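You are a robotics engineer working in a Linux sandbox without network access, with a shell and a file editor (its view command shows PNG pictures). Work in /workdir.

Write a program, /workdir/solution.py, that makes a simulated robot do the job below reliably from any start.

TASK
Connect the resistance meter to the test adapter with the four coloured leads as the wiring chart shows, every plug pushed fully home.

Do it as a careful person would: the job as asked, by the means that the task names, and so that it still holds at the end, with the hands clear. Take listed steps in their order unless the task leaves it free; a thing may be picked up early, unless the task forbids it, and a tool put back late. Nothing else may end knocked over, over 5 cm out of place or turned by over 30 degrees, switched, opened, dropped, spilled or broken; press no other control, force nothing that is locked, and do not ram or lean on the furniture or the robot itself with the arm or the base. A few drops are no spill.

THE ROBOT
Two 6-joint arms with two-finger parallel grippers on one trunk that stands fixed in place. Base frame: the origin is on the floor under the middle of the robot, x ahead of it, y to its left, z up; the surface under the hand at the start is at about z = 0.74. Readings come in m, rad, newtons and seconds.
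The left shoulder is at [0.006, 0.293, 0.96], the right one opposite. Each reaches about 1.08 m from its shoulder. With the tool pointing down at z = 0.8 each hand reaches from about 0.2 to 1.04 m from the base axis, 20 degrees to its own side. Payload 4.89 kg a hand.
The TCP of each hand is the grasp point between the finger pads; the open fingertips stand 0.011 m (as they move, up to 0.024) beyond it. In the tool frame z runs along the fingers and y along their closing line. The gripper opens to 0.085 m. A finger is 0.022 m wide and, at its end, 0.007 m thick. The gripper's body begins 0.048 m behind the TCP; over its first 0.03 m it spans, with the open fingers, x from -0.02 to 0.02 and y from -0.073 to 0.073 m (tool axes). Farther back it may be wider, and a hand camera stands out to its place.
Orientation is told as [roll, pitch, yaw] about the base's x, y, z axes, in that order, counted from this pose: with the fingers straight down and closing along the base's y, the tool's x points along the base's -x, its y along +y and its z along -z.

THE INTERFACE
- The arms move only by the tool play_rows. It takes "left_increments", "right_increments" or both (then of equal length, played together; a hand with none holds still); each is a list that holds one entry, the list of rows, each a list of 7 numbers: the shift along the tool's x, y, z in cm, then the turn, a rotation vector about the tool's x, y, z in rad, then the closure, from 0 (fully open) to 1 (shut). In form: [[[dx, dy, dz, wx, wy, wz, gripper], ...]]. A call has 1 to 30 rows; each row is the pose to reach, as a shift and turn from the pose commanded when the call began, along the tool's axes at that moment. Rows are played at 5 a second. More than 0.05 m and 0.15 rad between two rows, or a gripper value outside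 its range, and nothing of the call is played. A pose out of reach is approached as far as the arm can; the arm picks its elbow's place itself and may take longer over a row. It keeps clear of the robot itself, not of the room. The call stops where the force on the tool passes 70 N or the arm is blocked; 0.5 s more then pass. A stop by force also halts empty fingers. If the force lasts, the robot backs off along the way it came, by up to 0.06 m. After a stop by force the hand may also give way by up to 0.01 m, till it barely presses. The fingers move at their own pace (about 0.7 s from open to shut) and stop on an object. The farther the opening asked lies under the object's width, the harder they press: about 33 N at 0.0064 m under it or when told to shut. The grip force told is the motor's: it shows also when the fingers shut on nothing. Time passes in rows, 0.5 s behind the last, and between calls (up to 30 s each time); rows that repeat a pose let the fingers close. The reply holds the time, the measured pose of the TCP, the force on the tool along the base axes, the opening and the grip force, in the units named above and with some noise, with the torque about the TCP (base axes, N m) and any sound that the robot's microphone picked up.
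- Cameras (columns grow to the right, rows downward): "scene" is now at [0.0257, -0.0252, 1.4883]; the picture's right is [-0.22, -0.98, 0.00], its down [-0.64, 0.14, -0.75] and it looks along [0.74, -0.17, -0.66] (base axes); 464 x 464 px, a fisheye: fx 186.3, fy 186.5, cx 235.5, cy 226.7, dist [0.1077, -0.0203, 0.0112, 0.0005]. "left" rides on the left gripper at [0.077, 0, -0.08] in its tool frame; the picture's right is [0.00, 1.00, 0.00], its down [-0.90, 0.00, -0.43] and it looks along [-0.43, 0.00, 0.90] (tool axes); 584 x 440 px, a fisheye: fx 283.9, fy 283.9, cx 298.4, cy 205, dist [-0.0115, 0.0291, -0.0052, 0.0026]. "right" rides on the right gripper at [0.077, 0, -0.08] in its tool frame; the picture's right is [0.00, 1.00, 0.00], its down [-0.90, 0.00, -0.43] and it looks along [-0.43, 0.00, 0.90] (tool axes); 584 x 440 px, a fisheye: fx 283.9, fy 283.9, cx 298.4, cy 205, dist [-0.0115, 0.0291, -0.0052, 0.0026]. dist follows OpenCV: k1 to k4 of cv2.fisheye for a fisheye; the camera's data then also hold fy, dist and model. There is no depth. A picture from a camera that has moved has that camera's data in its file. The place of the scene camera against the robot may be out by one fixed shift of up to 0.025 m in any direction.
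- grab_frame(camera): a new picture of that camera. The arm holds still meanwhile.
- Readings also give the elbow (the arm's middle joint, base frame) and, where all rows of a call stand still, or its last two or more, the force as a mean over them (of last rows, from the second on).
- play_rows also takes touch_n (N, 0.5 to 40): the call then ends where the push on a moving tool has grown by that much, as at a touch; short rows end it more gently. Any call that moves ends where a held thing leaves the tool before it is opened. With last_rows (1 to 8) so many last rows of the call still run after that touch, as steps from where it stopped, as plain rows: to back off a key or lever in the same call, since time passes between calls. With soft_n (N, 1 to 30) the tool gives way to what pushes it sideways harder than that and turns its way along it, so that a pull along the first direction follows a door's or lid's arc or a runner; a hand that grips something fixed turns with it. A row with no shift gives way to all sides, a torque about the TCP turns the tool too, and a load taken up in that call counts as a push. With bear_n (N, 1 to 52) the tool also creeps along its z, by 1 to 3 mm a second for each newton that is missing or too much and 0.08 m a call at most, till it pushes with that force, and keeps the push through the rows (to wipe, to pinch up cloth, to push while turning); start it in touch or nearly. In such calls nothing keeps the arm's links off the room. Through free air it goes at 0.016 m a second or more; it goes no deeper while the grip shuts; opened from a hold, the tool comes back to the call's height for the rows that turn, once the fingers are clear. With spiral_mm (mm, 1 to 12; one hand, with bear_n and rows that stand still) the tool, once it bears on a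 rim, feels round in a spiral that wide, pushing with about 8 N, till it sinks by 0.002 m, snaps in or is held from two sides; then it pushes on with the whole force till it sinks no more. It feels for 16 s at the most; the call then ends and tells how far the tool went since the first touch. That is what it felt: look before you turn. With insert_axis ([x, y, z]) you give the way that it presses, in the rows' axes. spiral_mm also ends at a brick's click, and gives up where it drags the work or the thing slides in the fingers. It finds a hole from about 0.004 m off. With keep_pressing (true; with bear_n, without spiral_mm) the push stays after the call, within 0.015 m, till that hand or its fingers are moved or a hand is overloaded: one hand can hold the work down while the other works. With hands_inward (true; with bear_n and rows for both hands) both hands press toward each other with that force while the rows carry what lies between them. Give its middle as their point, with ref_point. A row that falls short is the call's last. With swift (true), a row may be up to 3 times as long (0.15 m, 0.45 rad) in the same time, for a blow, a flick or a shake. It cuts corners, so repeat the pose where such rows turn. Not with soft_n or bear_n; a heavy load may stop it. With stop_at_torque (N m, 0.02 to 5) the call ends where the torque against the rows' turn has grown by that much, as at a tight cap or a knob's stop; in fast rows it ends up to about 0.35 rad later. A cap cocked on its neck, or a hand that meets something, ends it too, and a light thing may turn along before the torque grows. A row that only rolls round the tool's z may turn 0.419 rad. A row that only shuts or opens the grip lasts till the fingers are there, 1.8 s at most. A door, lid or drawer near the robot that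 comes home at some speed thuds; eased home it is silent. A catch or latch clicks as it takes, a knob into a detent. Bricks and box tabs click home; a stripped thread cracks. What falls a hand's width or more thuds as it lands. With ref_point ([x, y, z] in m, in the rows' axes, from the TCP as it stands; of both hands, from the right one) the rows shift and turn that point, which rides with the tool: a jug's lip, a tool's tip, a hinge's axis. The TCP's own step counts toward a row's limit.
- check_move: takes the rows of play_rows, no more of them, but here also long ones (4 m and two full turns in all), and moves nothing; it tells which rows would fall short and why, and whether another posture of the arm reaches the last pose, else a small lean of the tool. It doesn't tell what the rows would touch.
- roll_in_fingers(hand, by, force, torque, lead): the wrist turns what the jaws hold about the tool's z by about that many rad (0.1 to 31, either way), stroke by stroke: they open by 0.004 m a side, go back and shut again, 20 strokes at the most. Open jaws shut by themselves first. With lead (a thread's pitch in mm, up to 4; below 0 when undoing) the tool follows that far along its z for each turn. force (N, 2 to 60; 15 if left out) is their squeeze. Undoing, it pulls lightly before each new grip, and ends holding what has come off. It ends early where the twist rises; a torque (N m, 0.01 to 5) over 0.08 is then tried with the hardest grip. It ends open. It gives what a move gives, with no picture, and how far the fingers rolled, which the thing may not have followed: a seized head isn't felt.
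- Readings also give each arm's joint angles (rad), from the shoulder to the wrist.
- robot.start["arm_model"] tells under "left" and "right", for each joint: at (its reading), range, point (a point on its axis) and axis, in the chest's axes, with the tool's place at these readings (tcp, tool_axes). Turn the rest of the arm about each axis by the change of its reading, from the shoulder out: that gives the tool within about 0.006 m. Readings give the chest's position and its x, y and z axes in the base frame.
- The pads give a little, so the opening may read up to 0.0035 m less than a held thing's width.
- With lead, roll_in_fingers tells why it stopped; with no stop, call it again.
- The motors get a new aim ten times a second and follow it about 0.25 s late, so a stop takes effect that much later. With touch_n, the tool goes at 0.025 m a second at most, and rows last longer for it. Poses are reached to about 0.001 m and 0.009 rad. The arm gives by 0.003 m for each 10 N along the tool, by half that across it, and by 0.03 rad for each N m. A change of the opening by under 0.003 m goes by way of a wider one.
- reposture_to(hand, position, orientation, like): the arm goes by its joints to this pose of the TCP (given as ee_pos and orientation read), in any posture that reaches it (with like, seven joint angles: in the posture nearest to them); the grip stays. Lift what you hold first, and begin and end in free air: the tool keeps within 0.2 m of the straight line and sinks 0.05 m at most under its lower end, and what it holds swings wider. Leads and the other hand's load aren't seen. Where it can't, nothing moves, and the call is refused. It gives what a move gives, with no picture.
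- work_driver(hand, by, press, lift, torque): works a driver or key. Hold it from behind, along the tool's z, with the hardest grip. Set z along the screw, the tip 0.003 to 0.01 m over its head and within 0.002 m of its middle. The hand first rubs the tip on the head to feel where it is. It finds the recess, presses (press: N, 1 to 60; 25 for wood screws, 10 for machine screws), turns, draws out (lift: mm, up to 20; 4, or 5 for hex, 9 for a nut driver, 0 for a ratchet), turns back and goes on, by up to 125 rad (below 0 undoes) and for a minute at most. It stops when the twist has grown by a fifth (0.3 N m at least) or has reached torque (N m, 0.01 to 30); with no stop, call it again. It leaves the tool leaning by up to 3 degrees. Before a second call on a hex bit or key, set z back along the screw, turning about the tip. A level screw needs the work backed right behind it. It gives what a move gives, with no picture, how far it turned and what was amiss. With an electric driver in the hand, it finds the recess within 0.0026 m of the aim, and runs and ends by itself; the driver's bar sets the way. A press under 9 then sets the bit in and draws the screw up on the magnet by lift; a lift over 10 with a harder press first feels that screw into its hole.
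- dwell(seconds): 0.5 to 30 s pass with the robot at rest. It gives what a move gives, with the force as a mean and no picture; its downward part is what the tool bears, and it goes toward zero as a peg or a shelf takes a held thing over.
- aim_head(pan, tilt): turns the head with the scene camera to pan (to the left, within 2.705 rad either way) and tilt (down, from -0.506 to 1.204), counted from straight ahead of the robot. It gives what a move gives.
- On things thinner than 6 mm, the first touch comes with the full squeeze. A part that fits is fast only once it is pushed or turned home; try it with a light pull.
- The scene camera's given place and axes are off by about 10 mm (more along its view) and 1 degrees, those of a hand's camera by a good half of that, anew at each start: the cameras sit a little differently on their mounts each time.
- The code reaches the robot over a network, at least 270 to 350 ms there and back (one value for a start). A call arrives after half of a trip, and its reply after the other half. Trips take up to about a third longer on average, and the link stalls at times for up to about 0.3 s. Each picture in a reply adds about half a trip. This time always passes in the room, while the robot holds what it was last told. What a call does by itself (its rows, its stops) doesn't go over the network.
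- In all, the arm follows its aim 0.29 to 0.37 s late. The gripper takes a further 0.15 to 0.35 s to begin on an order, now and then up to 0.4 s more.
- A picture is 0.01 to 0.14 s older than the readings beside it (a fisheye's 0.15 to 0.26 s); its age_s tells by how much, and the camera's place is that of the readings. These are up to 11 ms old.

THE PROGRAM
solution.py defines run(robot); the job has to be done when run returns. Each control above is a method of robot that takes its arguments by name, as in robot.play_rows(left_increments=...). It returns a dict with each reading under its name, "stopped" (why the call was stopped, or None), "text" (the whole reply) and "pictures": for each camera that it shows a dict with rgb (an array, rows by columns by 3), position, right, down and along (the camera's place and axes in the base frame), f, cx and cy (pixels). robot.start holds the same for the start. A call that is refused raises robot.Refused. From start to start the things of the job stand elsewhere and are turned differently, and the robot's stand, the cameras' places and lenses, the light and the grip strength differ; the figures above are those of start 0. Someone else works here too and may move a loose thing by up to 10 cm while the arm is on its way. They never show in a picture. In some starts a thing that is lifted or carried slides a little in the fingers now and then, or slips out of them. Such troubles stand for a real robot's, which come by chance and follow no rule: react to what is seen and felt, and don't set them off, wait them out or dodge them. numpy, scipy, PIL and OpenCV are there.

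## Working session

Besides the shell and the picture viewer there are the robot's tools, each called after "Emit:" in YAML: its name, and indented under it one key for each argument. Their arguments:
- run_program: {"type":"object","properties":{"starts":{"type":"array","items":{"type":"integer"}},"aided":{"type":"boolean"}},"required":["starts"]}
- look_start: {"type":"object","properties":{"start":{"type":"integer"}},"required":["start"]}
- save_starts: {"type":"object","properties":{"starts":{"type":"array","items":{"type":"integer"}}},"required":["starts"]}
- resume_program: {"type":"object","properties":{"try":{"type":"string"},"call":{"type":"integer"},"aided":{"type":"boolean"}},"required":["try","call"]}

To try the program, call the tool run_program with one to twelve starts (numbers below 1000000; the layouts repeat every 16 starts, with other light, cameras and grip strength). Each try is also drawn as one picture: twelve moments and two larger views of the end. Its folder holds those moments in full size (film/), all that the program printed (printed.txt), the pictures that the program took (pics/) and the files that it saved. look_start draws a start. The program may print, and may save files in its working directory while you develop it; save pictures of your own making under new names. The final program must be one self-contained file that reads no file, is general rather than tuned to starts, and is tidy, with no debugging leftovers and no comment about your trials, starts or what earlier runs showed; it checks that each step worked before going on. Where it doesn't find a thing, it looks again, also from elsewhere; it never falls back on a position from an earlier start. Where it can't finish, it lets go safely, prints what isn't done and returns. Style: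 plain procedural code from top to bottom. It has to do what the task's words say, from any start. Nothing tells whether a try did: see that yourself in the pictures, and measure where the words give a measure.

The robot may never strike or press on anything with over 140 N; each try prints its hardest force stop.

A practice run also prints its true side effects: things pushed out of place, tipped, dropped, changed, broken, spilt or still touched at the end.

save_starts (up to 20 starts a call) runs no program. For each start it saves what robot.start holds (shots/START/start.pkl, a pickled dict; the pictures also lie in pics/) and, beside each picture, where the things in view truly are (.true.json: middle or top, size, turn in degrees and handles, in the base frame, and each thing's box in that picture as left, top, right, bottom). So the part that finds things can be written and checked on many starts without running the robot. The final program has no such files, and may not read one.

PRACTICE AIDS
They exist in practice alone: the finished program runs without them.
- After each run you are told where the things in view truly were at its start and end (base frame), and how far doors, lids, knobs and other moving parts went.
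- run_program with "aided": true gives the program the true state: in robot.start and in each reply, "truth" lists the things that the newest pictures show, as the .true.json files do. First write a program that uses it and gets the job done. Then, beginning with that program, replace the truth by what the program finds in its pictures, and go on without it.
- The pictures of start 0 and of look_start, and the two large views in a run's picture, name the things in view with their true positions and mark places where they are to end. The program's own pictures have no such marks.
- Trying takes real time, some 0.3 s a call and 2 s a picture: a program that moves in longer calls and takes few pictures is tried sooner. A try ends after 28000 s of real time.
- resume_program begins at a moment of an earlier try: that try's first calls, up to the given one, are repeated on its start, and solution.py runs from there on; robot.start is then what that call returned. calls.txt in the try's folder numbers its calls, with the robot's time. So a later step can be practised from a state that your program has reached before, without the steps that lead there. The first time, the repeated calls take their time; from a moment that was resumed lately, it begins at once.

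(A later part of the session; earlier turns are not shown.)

```bash
cd /workdir; cat src/20_colour.py src/30_sockets.py src/35_chart.py src/40_plugs.py
```

```text
# ---------------------------------------------------------------- colours

def ramp(values, low, high):
    return np.clip((values - low) / (high - low), 0, 1)


def clear_of_hand(view):
    """1 where the picture shows the room, 0 on and between the fingers and on the lens's rim."""
    height, width = view.rgb.shape[:2]
    row, column = np.mgrid[:height, :width]
    clear = (np.hypot(column - view.centre[0], row - view.centre[1]) < 1.02 * view.focal[0]).astype(np.float32)
    points = np.vstack([hand_points(OPEN_GAP), hand_points(0.0)])
    points = points[(points[:, 2] > -0.08) & (points[:, 0] < 0.04)] * [1, 1.2, 1] + [0.002, 0, 0]
    outline = cv2.convexHull(project(view, placed(points, (view.tcp, view.tool))).astype(np.int32))
    return cv2.fillConvexPoly(clear, outline, 0.0)


def bench_grey(view):
    """The colour of the grey bench, which fills most of the picture."""
    pixels = view.rgb[view.clear > 0]
    level = pixels.sum(axis=1)
    low, high = np.percentile(level, [50, 90])
    return np.median(pixels[(level >= low) & (level <= high)], axis=0)


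def colour_maps(view, grey):
    """For each lead colour, how much each pixel has of it, from 0 to 1."""
    rgb = cv2.GaussianBlur(view.rgb, (0, 0), 0.6) / grey.astype(np.float32)
    hue, _, value = cv2.split(cv2.cvtColor(rgb, cv2.COLOR_RGB2HSV))
    vivid = (value - rgb.min(axis=2)) / (value + 0.06)

    def hued(middle, spread, low, high):
        off = np.abs((hue - middle + 180) % 360 - 180)
        return ramp(off, spread + 6, spread) * ramp(vivid, low, high)

    span = int(0.035 * view.focal[0] / max(view.eye[2] - NOMINAL_TABLE, 0.12)) | 1
    surroundings = np.minimum(cv2.morphologyEx(value, cv2.MORPH_CLOSE, np.ones((span, span), np.uint8)), 1) + 0.001
    black = ramp(value / surroundings, 0.60, 0.38) * ramp(vivid, 0.40, 0.27)
    return {"red": hued(-2, 14, 0.15, 0.55), "yellow": hued(48, 12, 0.18, 0.60),
            "green": hued(135, 28, 0.12, 0.48), "black": black}


# ---------------------------------------------------------------- sockets and calibration

def ring_match(view, grid, step):
    """How well a socket's ring fits at each grid point: toward 1 if bright, toward -1 if dark."""
    half = int(np.ceil((RING_RADIUS + 0.0028) / step))
    radius = np.hypot(*np.mgrid[-half:half + 1, -half:half + 1]) * step
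    ring = np.clip((RING_RADIUS - radius) / 0.0016 + 0.5, 0, 1).astype(np.float32)
    used = ((radius > 0.0046) & (radius <= RING_RADIUS + 0.0028)).astype(np.float32)
    ring = (ring - (ring * used).sum() / used.sum()) * used
    green = sample(view.rgb[..., 1], project(view, grid))
    mean = cv2.filter2D(green, -1, used / used.sum())
    spread = np.maximum(cv2.filter2D(green ** 2, -1, used / used.sum()) - mean ** 2, 0) + 25.0
    return cv2.filter2D(green, -1, ring) / np.sqrt(spread * used.sum() * (ring ** 2).sum())


def best_row(score, grid):
    """The best row of four evenly spaced rings, from left to right, or None."""
    step = grid[1, 0, 0] - grid[0, 0, 0]
    spots = [np.array(spot, float) for spot in peaks(score, 0.6, 9)[:25]]
    near = cv2.dilate(score, np.ones((3, 3), np.uint8))
    best, found = 0.65, None
    for first in spots:
        for second in spots:
            for apart in (1, 2, 3):
                pitch = (second - first) / apart
                if pitch[1] >= 0 or abs(np.linalg.norm(pitch) * step / SOCKET_PITCH - 1) > 0.12:
                    continue
                for before in range(4 - apart):
                    row = first + np.outer(np.arange(4) - before, pitch)
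                    fit = sample(near, row[:, ::-1]).mean()
                    if fit > best:
                        best, found = fit, row
    return None if found is None else grid[0, 0] + np.column_stack([found * step, np.zeros(4)])


def find_sockets(view):
    """Rough places of the meter's four sockets and the adapter's four, or None."""
    rows = []
    for height, sign in ((METER_HEIGHT, -1), (ADAPTER_HEIGHT, 1)):
        middle = on_level(view, view.centre - [0, 60], NOMINAL_TABLE + height)
        grid = level_grid(middle, 0.16, 0.36, 0.001)
        rows.append(best_row(sign * ring_match(view, grid, 0.001), grid))
    if rows[0] is None or rows[1] is None:
        return None
    red, green, _ = sample(view.rgb, project(view, rows[0] + [0.0062, 0, 0])).T
    redness = red / (green + 10)
    if redness[:2].sum() < redness[2:].sum():
        rows[0] = rows[0][::-1]
    return np.vstack(rows)


def ring_pixels(view, sockets, search):
    """{socket: pixel} for the rings that show clearly within the search distance of their places."""
    step, found = 0.0004, {}
    margin = int(0.012 / step) + 1
    for index, socket in enumerate(sockets):
        line = unit(socket - view.eye)
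        if line @ view.axes[:, 2] < np.cos(0.85) or line[2] > -0.4:
            continue
        grid = level_grid(socket, search + margin * step, search + margin * step, step)
        score = ring_match(view, grid, step)[margin:-margin, margin:-margin] * (1 if index >= 4 else -1)
        row, column = np.unravel_index(score.argmax(), score.shape)
        if score[row, column] < 0.88 or min(row, column) == 0 or max(row, column) == len(score) - 1:
            continue
        shift = [(low - high) / (2 * (low + high - 2 * middle)) for low, middle, high in
                 (score[row - 1:row + 2, column], score[row, column - 1:column + 2])]
        found[index] = project(view, grid[row + margin, column + margin] + np.append(shift, 0) * step)
    return found


def row_points(row):
    """The four sockets of a box, from (x, y, z, direction, pitch) of their row."""
    return row[:3] + np.outer(np.arange(4) - 1.5, heading(row[3]) * row[4])


def calibrate(views, sockets, sockets_known):
    """The camera's mount and the sockets' places that fit all views, and the misfit in pixels."""
    mount = np.zeros(6)
    for search in (0.016, 0.004):
        seen = [ring_pixels(view, sockets, search) for view in views]
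        if sum(len(rings) >= 2 for rings in seen) < (2 if sockets_known else 4):
            return mount, sockets, np.inf
        rows = [[*four.mean(0), np.arctan2(*(four[3] - four[0])[1::-1]), SOCKET_PITCH]
                for four in (sockets[:4], sockets[4:])]

        def places(x):
            return sockets if sockets_known else np.vstack([row_points(x[6:11]), row_points(x[11:16])])

        def misfit(x):
            errors = [x[:3] / 0.03, x[3:6] / 0.05]
            for view, rings in zip(views, seen):
                set_mount(view, x[:6])
                errors += [project(view, places(x)[index]) - pixel for index, pixel in rings.items()]
            return np.concatenate(errors)

        start = mount if sockets_known else np.concatenate([mount, *rows])
        fit = least_squares(misfit, start, loss="soft_l1", f_scale=0.4, x_scale="jac")
        errors = misfit(fit.x)[6:]
        mount, sockets = fit.x[:6], places(fit.x)
    return mount, sockets, np.percentile(np.abs(errors), 80)


# ---------------------------------------------------------------- the chart

def read_chart(view, middle):
    """{colour: (meter socket, adapter socket)} and the chart's x, or None; middle is about its place."""
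    step = 0.0012
    across, down = np.meshgrid(np.arange(-0.45, 0.45, step), np.arange(-0.17, 0.17, step))
    wall = middle + np.stack([np.zeros_like(across), -across, -down], axis=-1)
    pixels = project(view, wall)
    maps = {colour: sample(values * view.clear, pixels) for colour, values in view.maps.items()}
    ends = []
    for colour in COLOURS[:3]:
        thick = cv2.GaussianBlur(maps[colour], (0, 0), 0.004 / step)
        spots = np.argwhere(thick > 0.5)
        if len(spots) < 20 or np.ptp(spots[:, 1]) * step < 0.1:
            return None
        ends.append([spots[np.abs(spots[:, 1] - edge) * step < 0.016].mean(axis=0)
                     for edge in (spots[:, 1].min(), spots[:, 1].max())])
    ends = np.array(ends)
    dark = cv2.GaussianBlur(maps["black"], (0, 0), 0.003 / step)
    columns, pitches = [], []
    for dots in (ends[:, 0], ends[:, 1]):
        order = np.argsort(dots[:, 0])
        fits = []
        for black_row in range(4):
            rows = np.zeros(3, int)
            rows[order] = np.delete(np.arange(4), black_row)
            pitch, top = np.polyfit(rows, dots, 1)
            if np.abs(top + np.outer(rows, pitch) - dots).max() < 0.12 * pitch[0]:
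                fits.append((sample(dark, (top + black_row * pitch)[None, ::-1])[0], [*rows, black_row], pitch[0]))
        if not fits or max(fits)[0] < 0.4:
            return None
        columns.append(max(fits)[1])
        pitches.append(max(fits)[2] * step)
    wiring = {colour: (int(left), 4 + int(right)) for colour, left, right in zip(COLOURS, *columns)}
    return wiring, view.eye[0] + (middle[0] - view.eye[0]) * CHART_ROW_PITCH / np.mean(pitches)


# ---------------------------------------------------------------- plugs in pictures

BODY_CORNERS = np.array([(np.array([PLUG_LENGTH, PLUG_WIDTH, PLUG_WIDTH]) / 2 - bevel) * [a, s, n]
                         for a in (-1, 1) for s in (-1, 1) for n in (-1, 1) for bevel in 0.0021 * (1 - np.eye(3))])
PIN_TIP = np.array([PLUG_LENGTH / 2 + PIN_LENGTH, 0, 0])
STANDING_AXES = np.column_stack([-UP, -LEFTWARD, -AHEAD])
GOOD_FIT = 0.22


def make_plug(colour, centre, axes):
    """A plug by the middle of its body and its axes: toward the pin's tip, sideways, and the third."""
    return SimpleNamespace(colour=colour, centre=np.array(centre, float), axes=axes, misfit=0.0)


def lying_axes(angle):
    return np.column_stack([heading(angle), heading(angle + np.pi / 2), UP])


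def depth_inside(view, centre, axes, pixels, cable=0.0):
    """How many pixels each pixel lies inside the outline of a plug's body, its sleeve and a length of cable."""
    corners = project(view, centre + BODY_CORNERS @ axes.T)
    hull = corners[cv2.convexHull(corners.astype(np.float32), returnPoints=False)[:, 0]]
    edges = np.roll(hull, -1, axis=0) - hull
    inward = edges[:, ::-1] * [-1, 1] / np.maximum(np.linalg.norm(edges, axis=1, keepdims=True), 1e-9)
    body = (pixels @ inward.T - (hull * inward).sum(axis=1)).min(axis=1)
    length = SLEEVE_LENGTH + cable
    root, end = project(view, centre - np.outer([PLUG_LENGTH / 2, PLUG_LENGTH / 2 + length], axes[:, 0]))
    share = np.clip((pixels - root) @ (end - root) / max((end - root) @ (end - root), 1e-9), 0, 1)
    radius = np.interp(share * length, [0, SLEEVE_LENGTH + 0.001, SLEEVE_LENGTH + 0.003], [0.0049, 0.0025, 0.0016])
    scale = view.focal[0] / np.linalg.norm(centre - view.eye)
    return np.maximum(body, radius * scale - np.linalg.norm(pixels - root - np.outer(share, end - root), axis=1))


def silhouette(view, centre, axes, pixels):
    return ramp(depth_inside(view, centre, axes, pixels, 0.015), -1.4, 1.4)


def fit_plug(views, plug, free):
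    """The plug moved to fit its colour in the views; free picks from x, y, z and the three turns."""
    for margin in (0.009, 0.004):
        patches = []
        for view in views:
            scale = view.focal[0] / np.linalg.norm(plug.centre - view.eye)
            half, stride = int(0.045 * scale), 1 + (scale > 1900)
            pixels = np.round(project(view, plug.centre)) + np.mgrid[-half:half:stride, -half:half:stride].reshape(2, -1).T
            pixels = pixels[depth_inside(view, plug.centre, plug.axes, pixels) > -margin * scale]
            shown = sample(view.clear, pixels) > 0.5
            if shown.mean() < 0.85:
                plug = make_plug(plug.colour, plug.centre, plug.axes)
                plug.misfit = np.inf
                return plug
            pixels = pixels[shown]
            area = PLUG_LENGTH * PLUG_WIDTH * (scale / stride) ** 2
            patches.append((view, pixels, sample(view.maps[plug.colour], pixels), area))

        def moved(x):
            change = np.zeros(6)
            change[free] = x
            return plug.centre + change[:3] * 0.001, turn(change[3:] * 0.05) @ plug.axes

        def misfit(x):
            centre, axes = moved(x)
            return np.concatenate([(silhouette(view, centre, axes, pixels) - seen) / np.sqrt(area)
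                                   for view, pixels, seen, area in patches])

        fit = least_squares(lambda x: misfit(x - 1), np.ones(len(free)), diff_step=0.02, max_nfev=25, ftol=1e-3)
        plug = make_plug(plug.colour, *moved(fit.x - 1))
        plug.misfit = 2 * fit.cost / len(views)
    return plug


def spot_plugs(view, colour, height, possible):
    """Plugs of one colour that seem to lie on a level, at places that pass the test."""
    step = 0.001
    grid = level_grid(on_level(view, view.centre - [0, 40], height + 0.009), 0.24, 0.36, step)
    blobs = (sample(view.maps[colour] * view.clear, project(view, grid)) > 0.5).astype(np.uint8)
    blobs = cv2.morphologyEx(blobs, cv2.MORPH_CLOSE, np.ones((3, 3), np.uint8))
    blobs = cv2.morphologyEx(blobs, cv2.MORPH_OPEN, cv2.getStructuringElement(cv2.MORPH_ELLIPSE, (11, 11)))
    count, labels = cv2.connectedComponents(blobs)
    found = []
    for label in range(1, count):
        points = grid[labels == label][:, :2]
        if not 220 < len(points) < 2200:
            continue
        long, short = np.linalg.svd(points - points.mean(axis=0), full_matrices=False)[2]
        angle = np.arctan2(long[1], long[0])
        for shift in [0 * long] if len(points) < 1000 else [0 * long, short * 0.008, -short * 0.008, long * 0.016, -long * 0.016]:
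            centre = np.append(points.mean(axis=0) + shift, height + PLUG_WIDTH / 2)
            if possible(centre):
                fits = [fit_plug([view], make_plug(colour, centre, lying_axes(angle + half)), [0, 1, 5]) for half in (0, np.pi)]
                found.append(min(fits, key=lambda plug: plug.misfit))
    plugs = []
    for plug in sorted(found, key=lambda plug: plug.misfit):
        if plug.misfit < 0.7 and all(np.linalg.norm(plug.centre - other.centre) > 0.012 for other in plugs):
            plugs.append(plug)
    return plugs


def pose_of_plug(views, rough):
    """The pose that fits two views, from a rough one that lies flat; None if no plug fits them."""
    def best_fit(starts, free):
        return min((fit_plug(views, plug, free) for plug in starts), key=lambda plug: plug.misfit)

    both_ways = [rough.axes, turn(np.pi * UP) @ rough.axes]
    flat = best_fit([make_plug(rough.colour, rough.centre, axes) for axes in both_ways], [0, 1, 5])
    starts = [flat]
    if flat.misfit > GOOD_FIT:
        line = (views[0].eye - rough.centre) / (views[0].eye - rough.centre)[2]
        starts += [make_plug(rough.colour, rough.centre + line * rise, axes @ turn([0, pitch, 0]))
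                   for axes in both_ways for rise in (0.012, 0.03) for pitch in (0.1, 0.9)]
    free = best_fit(starts, [0, 1, 2, 3, 4, 5])
    sunk = placed(BODY_CORNERS, (free.centre, free.axes))[:, 2].min() < rough.centre[2] - PLUG_WIDTH / 2 - 0.0025
    best = flat if sunk or flat.misfit < 1.3 * free.misfit + 0.01 else free
    return best if best.misfit < GOOD_FIT + 0.06 else None


def coverage(rgb, rough):
    """A rough mask with its edge refined, by unmixing the colours just inside and just outside it."""
    mask, disc = (rough > 0.5).astype(np.float32), cv2.getStructuringElement(cv2.MORPH_ELLIPSE, (7, 7))
    inner, outer = [cv2.GaussianBlur(rgb * core[..., None], (0, 0), 2.5) / (cv2.GaussianBlur(core, (0, 0), 2.5)[..., None] + 1e-6)
                    for core in (cv2.erode(mask, disc), cv2.erode(1 - mask, disc))]
    share = ((rgb - outer) * (inner - outer)).sum(axis=2) / (((inner - outer) ** 2).sum(axis=2) + 1)
    return np.where(cv2.dilate(mask, disc) > cv2.erode(mask, disc), np.clip(share, 0, 1), mask)


def height_above_home(view, socket, colour):
    """How far a plug of this colour stands out of the socket at this place; infinite if the view doesn't show one."""
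    side = unit(np.cross(UP, socket - view.eye))
    across, up = np.meshgrid(np.arange(-0.013, 0.0131, 0.0005), np.arange(0.024, 0.052, 0.0005))
    grid = project(view, socket + across[..., None] * side + up[..., None] * UP)
    seen = coverage(sample(view.rgb, grid), sample(view.maps[colour], grid)).ravel()
    others = np.max([sample(view.maps[other], grid) for other in COLOURS[:3] if other != colour], axis=0)
    weight = 1 - cv2.dilate(others, np.ones((5, 5), np.uint8)).ravel()

    def misfit(x):
        rise, aside, spin = (x - 10) * [0.001, 0.001, 0.2]
        centre = socket + side * aside + UP * (PLUG_LENGTH / 2 + rise)
        depth = depth_inside(view, centre, turn(UP * spin) @ STANDING_AXES, grid.reshape(-1, 2), 0.004)
        return weight * (ramp(depth, -1.4, 1.4) - seen)

    fit = min((least_squares(misfit, [10 + rise, 10, 10 + spin], diff_step=0.005, bounds=([6, 7, 0], [24, 13, 20]),
                             loss="soft_l1", f_scale=0.2) for rise, spin in ((0, 0), (4, 0), (1, 3))), key=lambda fit: fit.cost)
    return (fit.x[0] - 10) * 0.001 if weight.mean() > 0.6 and fit.cost < 0.03 * len(seen) else np.inf


# ---------------------------------------------------------------- cables in pictures

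def cable_lines(values):
    """For 16 directions and each pixel of a millimetre map, how much cable runs on to both sides of it."""
    lines = []
    for angle in np.arange(16) * np.pi / 16:
        kernel = np.zeros((29, 29), np.float32)
        for reach in range(6, 15):
            kernel[round(14 + reach * np.sin(angle)), round(14 + reach * np.cos(angle))] += 1 / 9
        lines.append(np.minimum(cv2.filter2D(values, -1, kernel), cv2.filter2D(values, -1, np.flip(kernel))))
    return np.array(lines)


def crossings(view, table):
    """(upper colour, lower colour) for each place where two cables cross on the bench."""
    pixels = project(view, level_grid(on_level(view, view.centre - [0, 60], table + 0.003), 0.2, 0.22, 0.001))
    maps = {colour: sample(values * view.clear, pixels) for colour, values in view.maps.items()}
    lines = {colour: cable_lines(values) for colour, values in maps.items()}
    runs = {colour: (along.max(axis=0), along.argmax(axis=0)) for colour, along in lines.items()}
    found = []
    for pair in combinations(COLOURS, 2):
        (first, first_way), (second, second_way) = runs[pair[0]], runs[pair[1]]
        crossed = (np.minimum(first, second) > 0.24) & (np.abs((first_way - second_way + 8) % 16 - 8) > 1)
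        found += [sorted(pair, key=lambda colour: -maps[colour][spot] / runs[colour][0][spot])
                  for spot in peaks(first * second * crossed, 0.12, 15)]
    return found


def cables_on_sockets(view, sockets):
    """(socket, colour) for cables that lie close to sockets; black can't be told from the print there."""
    found = []
    for index, socket in enumerate(sockets):
        points = level_grid(socket, 0.022, 0.022, 0.001).reshape(-1, 3)
        pixels = project(view, points[np.linalg.norm(points - socket, axis=1) > RING_RADIUS + 0.004])
        found += [(index, colour) for colour in COLOURS[:3] if sample(view.maps[colour] * view.clear, pixels).sum() > 30]
    return found
```

```bash
cd /workdir; cat dev/appendix.py dev/resume.py dev/ed.py tmp/brief.py tmp/show.py; ls runs | tail -30; du -sh runs; df -h /workdir | tail -1
```

```text
# ================= development logging =================
import pickle as _pk, time as _tm, traceback as _tb, copy as _cp
_log=open('log.txt','w'); _st={'n':0,'truth':None,'job':None,'views':[],'calls':0,'snaps':{}}
np.set_printoptions(precision=1,suppress=True,linewidth=220)
def _p(*a):
    t=_st['job'].reading['t'] if _st['job'] is not None else 0
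    print(f'[{t:6.1f} v{_st["n"]} c{_st["calls"]}]',*a,file=_log,flush=True)
def _f(x):
    if isinstance(x,SimpleNamespace) and hasattr(x,'colour'): return f'<{x.colour} {x.centre*1000} a{np.round(x.axes[:,0]*100)} m{x.misfit:.2f}>'
    if isinstance(x,SimpleNamespace): return '.'
    if isinstance(x,np.ndarray): return str(x*1000) if x.size<=6 else (f'rpy{np.degrees(Rotation.from_matrix(x@TOOL_DOWN).as_euler("xyz"))}' if x.shape==(3,3) else 'arr')
    if isinstance(x,(tuple,list)): return '('+', '.join(_f(y) for y in x[:6])+')'
    if isinstance(x,dict): return str({k:v for k,v in x.items() if v})
    if isinstance(x,float): return f'{x:.4f}'
    return str(x)
def _wrap(name,args=True):
    if name not in globals(): return
    f=globals()[name]
    def g(*a,**k):
        t0=_tm.process_time()
        try: r=f(*a,**k)
        except Trouble as e: _p(name,'TROUBLE',e); raise
        _p(name,_f(a[1:]) if args else '','->',_f(r),f'cpu {_tm.process_time()-t0:.1f}' if _tm.process_time()-t0>3 else ''); return r
    globals()[name]=g
for _n in ('calibrate','read_chart','free_spot','survey','crossings','cables_on_sockets'): _wrap(_n,False)
for _n in ('pick','lay_down','push_home','bring_over','fetch','recover','lead_order','sweep','unplug','height_above_home','lay_out','inspect','check_grip','regrip'): _wrap(_n)
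def _truth_near(plug):
    T=[t for t in _st['truth'] or [] if t['name']==plug.colour+' plug']
    if not T: return ''
    c=plug.centre+plug.axes[:,0]*0.0045; t=min(T,key=lambda t:np.linalg.norm(t['centre']-c))
    return f"true-belief {(t['centre']-c)*1000} tilt {t['tilt']} vs {np.degrees(np.arccos(-plug.axes[2,0])):.0f} yaw {t['yaw']-90} vs {np.degrees(np.arctan2(plug.axes[1,0],plug.axes[0,0])):.0f}"
_measure=measure_plug
def measure_plug(job,hand,wide,rough):
    r=_measure(job,hand,wide,rough); _p('measure',hand,_f(rough),'->',_f(r),_truth_near(r or rough)); return r
def _snap(job,what):
    d={k:_cp.deepcopy(v) for k,v in vars(job).items() if k not in('robot','reading','view')}
    _st['snaps'][_st['calls']]=d; _p('=====',what)
_LIMIT=900
_advance=advance
def advance(job,colour,socket):
    if job.reading['t']-_st.setdefault('t0',job.reading['t'])>_LIMIT: raise RuntimeError('dev time limit')
    _snap(job,f'advance {colour} {socket} seated {job.seated}'); return _advance(job,colour,socket)
_inspect=inspect
def inspect(job):
    _snap(job,f'inspect seated {job.seated}'); return _inspect(job)
_push=push_home
def push_home(job,hand,socket):
    if 'truth' in job.robot.start: take_view(job,hand,False)
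    return _push(job,hand,socket)
_play=play
def play(job,hand,poses,**o):
    _st['job']=job
    r=_play(job,hand,poses,**o); R=job.reading; now=measured(job,hand)
    _p('   play',hand[0],len(poses),o if 'insert_axis' not in o else 'spiral',_f(poses[-1]),'err',(now[0]-poses[-1][0])*1000,turn_between(poses[-1][1],now[1])*1000,'F',R[hand+'_contact_force'],'gap',R[hand+'_finger_gap'],(R['stopped'] or '').split(';')[0].replace('the force on the tool changed by as much as was asked','touch').replace('stopped in ',''),[l for l in R['text'].split('\n') if l.startswith(('heard','the right tool','the left tool')) or (r and not R['stopped'] and ': [' not in l and len(l)>30)] or '')
    return r
_take=take_view
class _Spy:
    def __init__(s,r): s.r=r
    def __getattr__(s,k):
        f=getattr(s.r,k)
        if k in('start','Refused'): return f
        def g(**kw):
            r=f(**kw); _st['calls']+=1
            if k=='grab_frame': _st['truth']=r.get('truth'); _st['pic']=r['pictures'][kw['camera']]
            return r
        return g
def take_view(job,hand,*a,**k):
    import sys
    v=_take(job,hand,*a,**k); _st['n']+=1; _st['job']=job
    fr=sys._getframe(1); who=[]
    while fr and len(who)<4:
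        if fr.f_code.co_name not in ('g','look','look_down'): who.append(fr.f_code.co_name)
        fr=fr.f_back
    pic=dict(_st['pic']); ok,pic['png']=cv2.imencode('.png',pic.pop('rgb')[:,:,::-1])
    _st['views'].append(dict(n=_st['n'],hand=hand,who=who,pic=pic,truth=_st['truth'],mount=job.mount[hand],grey=job.grey[hand],t=job.reading['t'],
        held=None if job.held[hand] is None else dict(vars(job.held[hand])),sockets=job.sockets,seated=dict(job.seated),table=job.table,chart_x=job.chart_x,gap=gap_of(job,hand),wiring=job.wiring))
    msg=''
    if job.held[hand] is not None and _st['truth']:
        h=job.held[hand]; c=v.tcp+v.tool@(h.centre+h.axes[:,0]*0.0045); a_=v.tool@h.axes[:,0]
        T=[t for t in _st['truth'] if t['name']==h.colour+' plug']
        if T:
            t=min(T,key=lambda t:np.linalg.norm(t['centre']-c))
            msg=f"HELD true-belief(a,s,n) {(t['centre']-c)@v.tool@h.axes*1000} tilt {t['tilt']} believed {np.degrees(np.arccos(-a_[2])):.0f}"
    _p('   view',hand[0],who[0],msg)
    return v
_run=run
def run(robot):
    try: _run(_Spy(robot))
    except Exception: _tb.print_exc(); _p(_tb.format_exc()); print('CRASH')
    job=_st['job']
    try:
        if job.sockets is not None:
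            look_down(job,'right',job.sockets.mean(axis=0)+[0.04,0,0],0.33)
            _p('END',job.seated); park(job,'right')
    except Exception as e: _p('end fail',e)
    _pk.dump(_st['views'],open('views.pkl','wb')); _pk.dump(_st['snaps'],open('snaps.pkl','wb'))
# usage: resume.py run_dir call [body]  -> builds solution.py that goes on from that snapshot
import sys,pickle,base64,subprocess
S=pickle.load(open(sys.argv[1]+'/snaps.pkl','rb')); c=int(sys.argv[2]); body=sys.argv[3] if len(sys.argv)>3 else 'connect_all(job, job.order)'
open('/workdir/tmp/res_extra.py','w').write(f'''
def _run(robot):
    import base64
    job=SimpleNamespace(**_pk.loads(base64.b64decode({base64.b64encode(pickle.dumps(S[c]))!r})))
    job.robot,job.reading,job.view=robot,robot.start,None
    _st['job']=job; _st['calls']={c}
    try:
        {body}
    except Trouble as e: print(e)
    for hand in HANDS: park(job,hand)
    print(job.seated)
''')
subprocess.run(['/workdir/build.sh','dev','tmp/res_extra.py'])
def edit(path,*pairs):
    path='/workdir/'+path
    s=open(path).read()
    for p in pairs:
        if len(p)==2:
            assert s.count(p[0])==1,(path,p[0],s.count(p[0])); s=s.replace(p[0],p[1])
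        else:
            a=s.index(p[0]); b=s.index(p[1],a) if p[1] else len(s); s=s[:a]+p[2]+s[b:]
    open(path,'w').write(s)
import sys,re
for run in sys.argv[1:]:
    print('##',run); out=''
    for l in open(run+'/log.txt'):
        m=re.match(r'\[ *([\d.]+) v(\d+) c(\d+)\] (.*)',l)
        if not m: continue
        t,v,c,s=m.groups(); s=s.strip()
        if s.startswith('====='):
            w=s.split(); key=' '.join(w[1:4]) if w[1]=='advance' else 'inspect'
            if key!=out.split('|')[0].split(' ',2)[-1].strip() or len(out)>150:
                if out: print(out)
                out=f'{float(t):.0f}s c{c} {key.replace("advance ","")} |'; out=f'{float(t):.0f}s c{c} {key} |'
            else: out+=f' c{c}'
        elif s.startswith('fetch'): out+=' fetch' if 'True' in s else ' NOFETCH'
        elif s.startswith('pick') and 'TROUBLE' not in s: out+=' '+s[6].upper()
        elif 'TROUBLE' in s: out+=' !'+s.split('TROUBLE ')[1][-32:]+'!'
        elif 'HELD' in s:
            m=re.search(r'\[(.*)\] tilt (\d+)',s); e=[round(float(x)) for x in m.group(1).split()]
            out+=f' v{v}'+(f'{e}t{m.group(2)}'.replace(' ','') if max(map(abs,e))>2 or int(m.group(2))>6 else '')
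        elif s.startswith('play') and 'spiral' in s: out+=' sp'
        elif s.startswith('push_home'): out+=' ok' if 'True' in s else ' NOSNAP'
        elif s.startswith('height_above'):
            r=float(s.split('->')[1].split()[0])*1000
            if r>1.2: out+=f' {r:.1f}(v{v})'
        elif s.startswith('sweep'): out+=' sweep'+s.split(')')[0].split()[-1]
        elif s.startswith('unplug'): out+=' unplug'+s.split(',')[1].strip()
        elif s.startswith('lay_out'): out+=' LAYOUT'
        elif s.startswith('measure') and '-> None' in s: out+=f' nopose(v{v})'
        elif s.startswith('lead_order'): print(s)
        if s.startswith('play') and ('pop' in s or 'thud' in s): out+=' POP' if 'pop' in s else ' THUD'
    print(out)
# usage: show.py run_dir out cols scale n1 n2 ...   (views from views.pkl)
import sys,pickle,cv2,numpy as np
V={v['n']:v for v in pickle.load(open(sys.argv[1]+'/views.pkl','rb'))}
out=sys.argv[2]; cols=int(sys.argv[3]); sc=float(sys.argv[4]); ims=[]
for a in sys.argv[5:]:
    crop=None
    if ':' in a:
        a,c=a.split(':'); crop=list(map(int,c.split(',')))
    n=int(a); n=max(V)+1+n if n<0 else n
    im=cv2.imdecode(V[n]['pic']['png'],1)
    if crop: im=im[crop[1]:crop[3],crop[0]:crop[2]]
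    im=cv2.resize(im,None,fx=sc,fy=sc,interpolation=cv2.INTER_CUBIC if sc>1 else cv2.INTER_AREA)
    cv2.putText(im,f"{n} {V[n]['who'][0]}",(5,18),0,0.6,(0,255,255),1); ims.append(im)
H=max(i.shape[0] for i in ims);W=max(i.shape[1] for i in ims)
rows=(len(ims)+cols-1)//cols
o=np.zeros((rows*H,cols*W,3),np.uint8)
for k,i in enumerate(ims): o[k//cols*H:k//cols*H+i.shape[0],k%cols*W:k%cols*W+i.shape[1]]=i
cv2.imwrite(out,o)
002_start1
003_start0
004_start0
005_start0
005_start10
005_start15
005_start3
005_start6
005_start9
006_start0
006_start1
006_start2
006_start4
007_start2
008_start0
008_start1
008_start2
008_start9
009_start0
009_start10
009_start12
009_start15
009_start2
009_start9
953M	runs
/dev/vda        252G  2.4G   79G   3% /
```

```bash
cd /workdir; python3 tmp/brief.py runs/009_start{0,2,9,10,12,15}; ls runs/009_start12 runs/009_start12/film
```

```text
## runs/009_start0
lead_order ({}) -> (black, yellow, green, red)
69s c34 advance black 3 | L fetch c46 R v20 sp ok
137s c64 advance black 5 | R v28[-8,0,3]t0 ok
205s c90 advance yellow 1 | L fetch c103 L v34 sp ok
268s c120 advance yellow 4 | L fetch c132 R v40 sp ok
351s c151 advance green 7 | R fetch c163 R v46 sp ok
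409s c179 advance green 2 | R v50 ok
455s c197 advance red 6 | R v54 ok
489s c212 advance red 0 | R fetch c224 R v60 ok
547s c240 inspect | inf(v62) 2.6(v63) inf(v64) POP unplug3 v65[16,26,-80]t47 sp NOSNAP 3.3(v66)
604s c261 advance black 3 | nopose(v80) nopose(v81) nopose(v82) nopose(v83) POP unplug5) -> None v84 ok inf(v85) LAYOUT c313 R fetch c325 NOFETCH R fetch
788s c339 advance black 3 | R fetch c355 NOFETCH R fetch c369 R v101 sp ok
893s c387 inspect | 14.0(v103) 1.5(v105) 1.4(v106) inf(v106)
## runs/009_start2
lead_order ({}) -> (black, yellow, green, red)
75s c34 advance black 3 | R fetch c47 R v20 ok
139s c62 advance black 5 | R fetch c75 R v26[0,-1,3]t1 sp ok
214s c92 advance yellow 1 | L v30 sp ok
255s c109 advance yellow 4 | R v34 sp ok
307s c128 advance green 7 | R v38 ok
343s c144 advance green 2 | R v42 ok
382s c160 advance red 6 | R v46 sp ok 3.4(v47) 4.5(v48) 3.6(v49) POP unplug6 sweep1 v50 ok
457s c194 advance red 0 | R v54 sp NOSNAP sweep1 v55 sp NOSNAP sweep-1 v56 sp NOSNAP c233 R v59[1,0,-3]t3 sp ok
615s c251 inspect | inf(v61) 1.9(v63) 1.4(v64)
## runs/009_start9
lead_order ({('red', 'red'): 3, ('red', 'green'): 3}) -> (black, yellow, red, green)
72s c34 advance black 3 | L fetch c47 L v20 sp ok
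137s c63 advance black 5 | R fetch c77 R v26 sp ok 3.5(v27) 3.4(v28) inf(v29) POP unplug5 sweep1 v30 ok
270s c117 advance yellow 1 | L fetch c131 L v36 sp ok
340s c149 advance yellow 4 | R fetch c163 R v42[1,0,1]t7 sp ok
436s c183 advance red 6 | R v46 ok
471s c199 advance red 0 | R v50 sp ok 2.5(v51)
515s c218 advance green 7 | R v55 sp ok
559s c236 advance green 2 | R v59 ok
597s c252 inspect | 1.3(v61) inf(v61) 5.6(v63) 1.7(v64) 1.4(v65)
## runs/009_start10
lead_order ({('red', 'yellow'): 3, ('red', 'black'): 3}) -> (red, black, yellow, green)
70s c34 advance red 6 | R fetch c47 R v20 ok
132s c62 advance red 0 | R fetch c74 R v26 ok
194s c91 advance black 3 | L fetch c104 L v32 sp ok 2.3(v33) 2.8(v34) 2.7(v35) POP unplug3 sweep1 v36 ok
302s c139 advance black 5 | R fetch c153 R v42 sp NOSNAP sweep1 v43 ok
401s c179 advance yellow 1 | L v47 sp ok
446s c198 advance yellow 4 | R v51 sp ok
498s c217 advance green 7 | R v55 ok
531s c232 advance green 2 | R v59 ok
566s c248 inspect | 3.2(v62)
## runs/009_start12
lead_order ({('red', 'black'): 1, ('yellow', 'black'): 1, ('black', 'yellow'): 1}) -> (red, black, yellow, green)
73s c34 advance red 6 | R fetch c47 R v20 ok
136s c62 advance red 0 | R fetch c74 R v26 ok
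198s c90 advance black 3 | L v30 sp ok 2.1(v31) 2.8(v32) 3.0(v33) POP unplug3 sweep1 v34 ok 2.5(v35) 3.2(v36) 3.2(v37) POP unplug3 sweep-1 v38 ok 1.5(v39) 2.0(v40) 2.3(v41) POP unplug3
352s c157 advance black 3 | NOFETCH nopose(v44) NOFETCH c168 nopose(v48) NOFETCH nopose(v51) NOFETCH c184 NOFETCH nopose(v57) nopose(v59) NOFETCH c200 NOFETCH nopose(v65) NOFETCH
496s c210 advance black 3 | NOFETCH nopose(v70) NOFETCH c220 NOFETCH nopose(v75) NOFETCH c230 nopose(v79) NOFETCH nopose(v82) R fetch c253 R v87 sp NOSNAP sweep1 v88 sp NOSNAP sweep-1 v89 sp NOSNAP
706s c291 advance black 3 | R fetch c303 !p on the black plug reads 2.5 mm! c325 R v100 ok 3.7(v101) 4.1(v102) 4.1(v103) POP unplug3 sweep1 v104 ok
877s c361 advance yellow 1 | L fetch c374 R v110 sp NOSNAP sweep1 v111 ok 4.1(v112) 3.7(v113) 6.7(v114) POP unplug1 sweep-1 v115 sp NOSNAP
## runs/009_start15
lead_order ({('red', 'green'): 2, ('red', 'black'): 1, ('green', 'black'): 1, ('black', 'yellow'): 2}) -> (green, red, black, yellow)
68s c32 advance green 7 | R fetch c45 R v19 ok
127s c61 advance green 2 | R fetch c73 R v25 sp ok
190s c90 advance red 6 | R v29 ok
223s c105 advance red 0 | R v33 ok
260s c121 advance black 3 | L fetch c134 L v39 ok
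324s c150 advance black 5 | R fetch c163 R v45 ok 2.8(v46) 2.7(v47) 3.8(v48) POP unplug5 sweep1 v49 sp NOSNAP sweep-1 v50 ok 3.2(v51) 4.1(v52) 4.3(v53) POP unplug5
517s c223 advance black 5 | R v59 ok 4.3(v60) 3.3(v61) 3.3(v62) POP unplug5 sweep1 v63 sp NOSNAP sweep-1 v64 sp ok 3.9(v65) 3.3(v66) 3.3(v67) POP unplug5
695s c290 advance black 5 | R v72 sp ok 3.9(v73) 4.2(v74) 4.6(v75) POP unplug5 sweep1 v76 ok 3.0(v77) 3.5(v78) 2.8(v79) POP unplug5 sweep-1 v80 ok 3.2(v81) 3.8(v82) 4.4(v83) POP unplug5
844s c361 advance black 5 | R fetch c373 R v88 sp NOSNAP sweep1 v89 sp NOSNAP sweep-1 v90 sp NOSNAP
runs/009_start12:
calls.txt
film
film.png
log.txt
pics
printed.txt
snaps.pkl
solution.py
views.pkl

runs/009_start12/film:
00_0s.png
01_42s.png
02_91s.png
03_116s.png
04_168s.png
05_243s.png
06_345s.png
07_486s.png
08_669s.png
09_784s.png
10_923s.png
11_1070s.png
```

```bash
cd /workdir; python3 tmp/show.py runs/009_start15 tmp/a.png 3 1.0 45 46 47 48 49 50; python3 tmp/show.py runs/009_start9 tmp/b.png 3 1.0 26 27 28 50 51 -1
```

```text
(no output)
```

View /workdir/tmp/a.png

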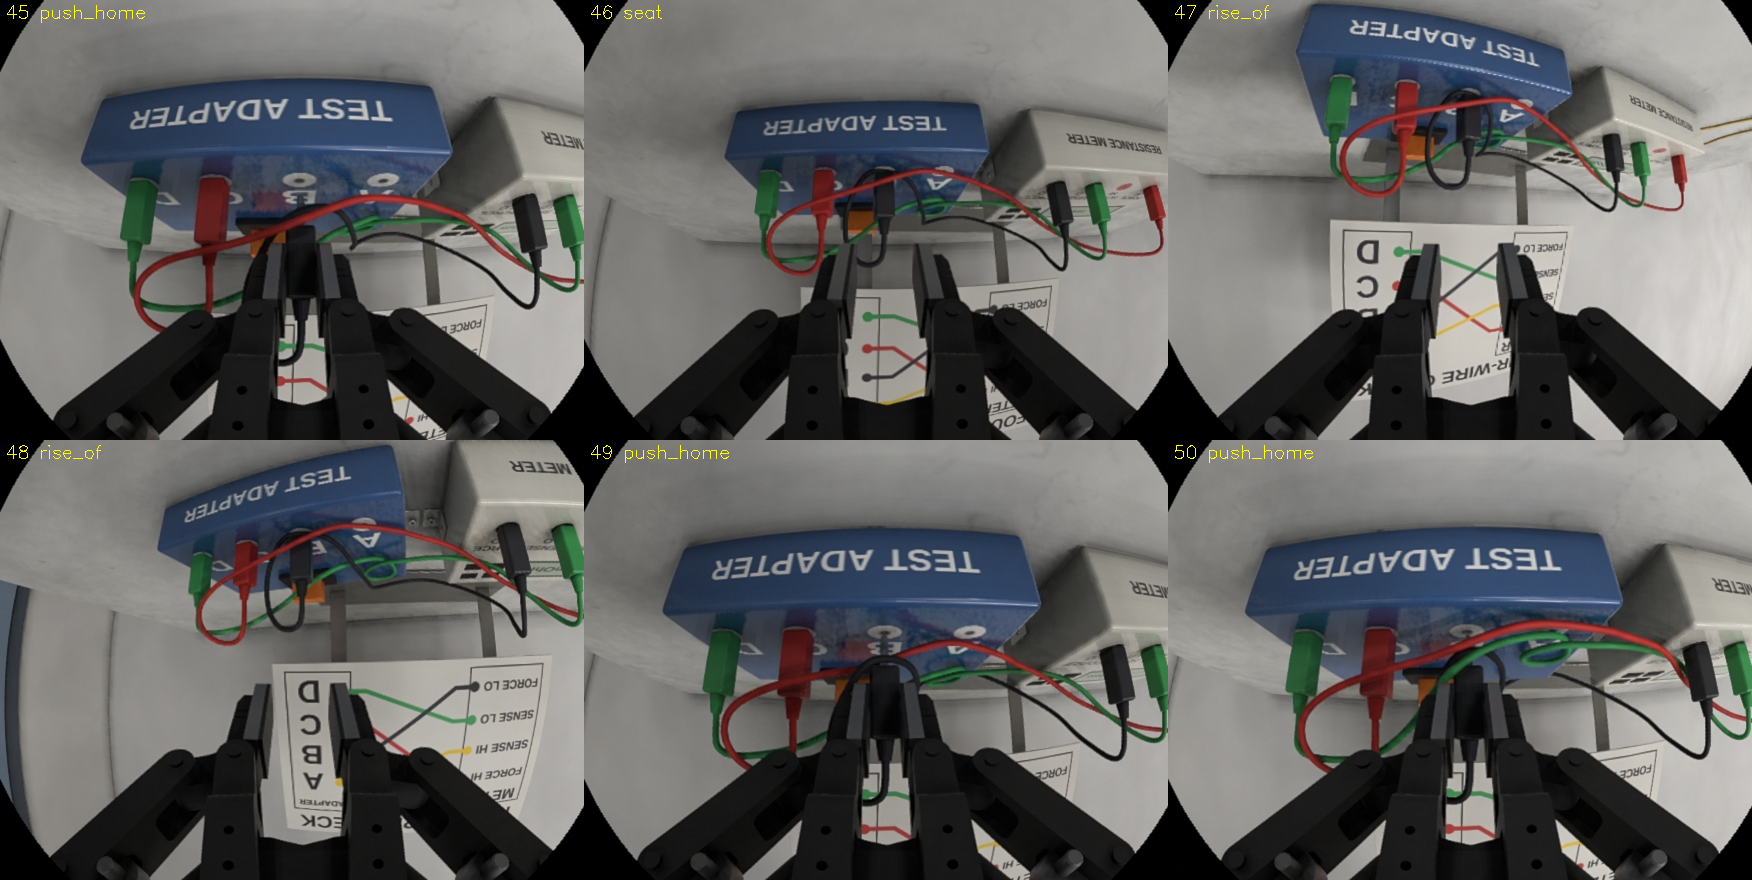

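View /workdir/tmp/b.png

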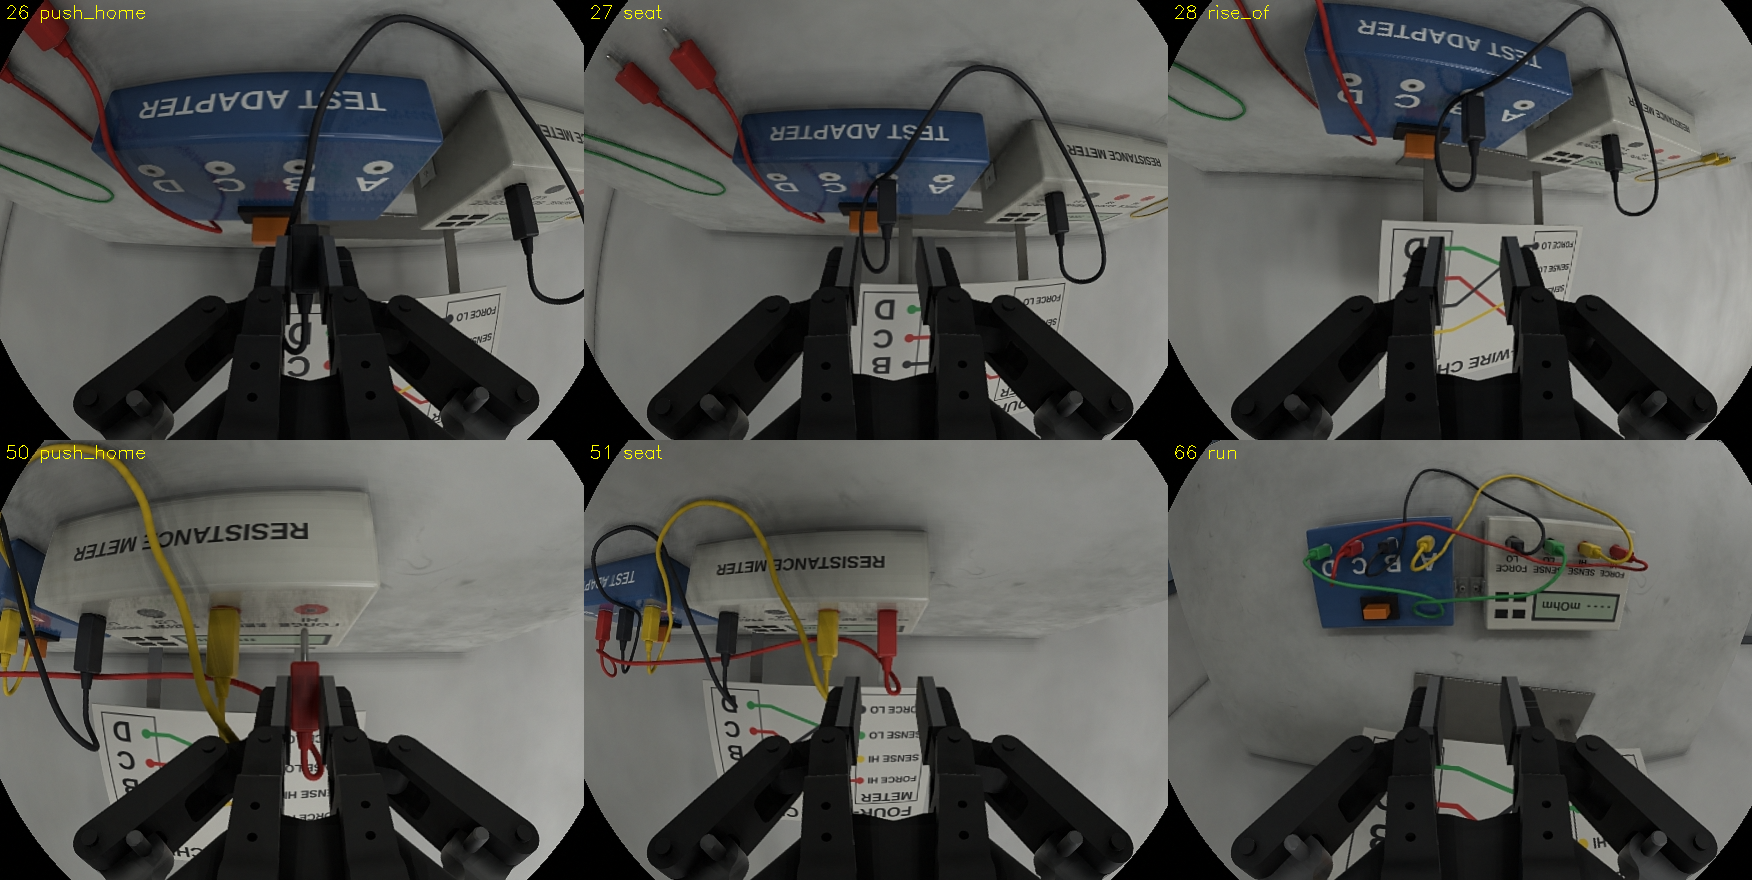

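```bash
cd /workdir; ls shots; ls shots/10/pics; cat dev/lib.py; python3 - <<'E'
import cv2,numpy as np
ims=[]
for s in range(16):
    im=cv2.imread(f'shots/{s}/pics/000_scene.png')[110:300,70:400]
    im=cv2.resize(im,None,fx=1.5,fy=1.5,interpolation=cv2.INTER_CUBIC); cv2.putText(im,str(s),(5,20),0,0.7,(0,255,255),2); ims.append(im)
cv2.imwrite('tmp/a.png',np.vstack([np.hstack(ims[i:i+4]) for i in range(0,16,4)]))
E
```

```text
0
1
10
11
12
13
14
15
2
3
4
5
6
7
8
9
000_left.json
000_left.png
000_left.true.json
000_right.json
000_right.png
000_right.true.json
000_scene.json
000_scene.png
000_scene.true.json
import glob,pickle,json,os,sys,time
def load_src():
    g={}
    exec(compile(''.join(open(f).read() for f in sorted(glob.glob('/workdir/src/*.py'))),'sol','exec'),g); return g
globals().update(load_src())
def L(path): return pickle.load(open(path,'rb'))
def loadpic(png):
    d=json.load(open(png[:-4]+'.json')); d['rgb']=cv2.imread(png)[:,:,::-1].copy(); return d
def full(v,grey=None):
    v.clear=clear_of_hand(v); v.maps=colour_maps(v,bench_grey(v) if grey is None else grey); return v
def load_views(run):
    out={}
    for d in L(run+'/views.pkl'):
        pic=dict(d['pic']); pic['rgb']=cv2.imdecode(pic['png'],1)[:,:,::-1].copy()
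        v=full(make_view(pic,d['mount']),d['grey']); v.d=d; v.grey=d['grey']; out[d['n']]=v
    return out
def job_of(v):
    d=v.d; job=new_job(SimpleNamespace(start=L('/workdir/shots/0/start.pkl'))); job.seated=dict(d['seated']); job.wiring={'red':(0,6),'yellow':(1,4),'green':(2,7),'black':(3,5)}
    if d['sockets'] is not None:
        set_sockets(job,d['sockets']); job.chart_x=d['chart_x']
    return job
def true_plugs(v,colour=None):
    out=[]
    for t in v.d['truth'] or []:
        if t['name'].endswith(' plug') and (colour is None or t['name'].startswith(colour)):
            ax=lying_axes(np.radians(t['yaw']-90)); p=make_plug(t['name'].split()[0],np.array(t['centre'])-ax[:,0]*0.0045,ax); p.tilt=t['tilt']; p.raw=t
            out.append(p)
    return out
```

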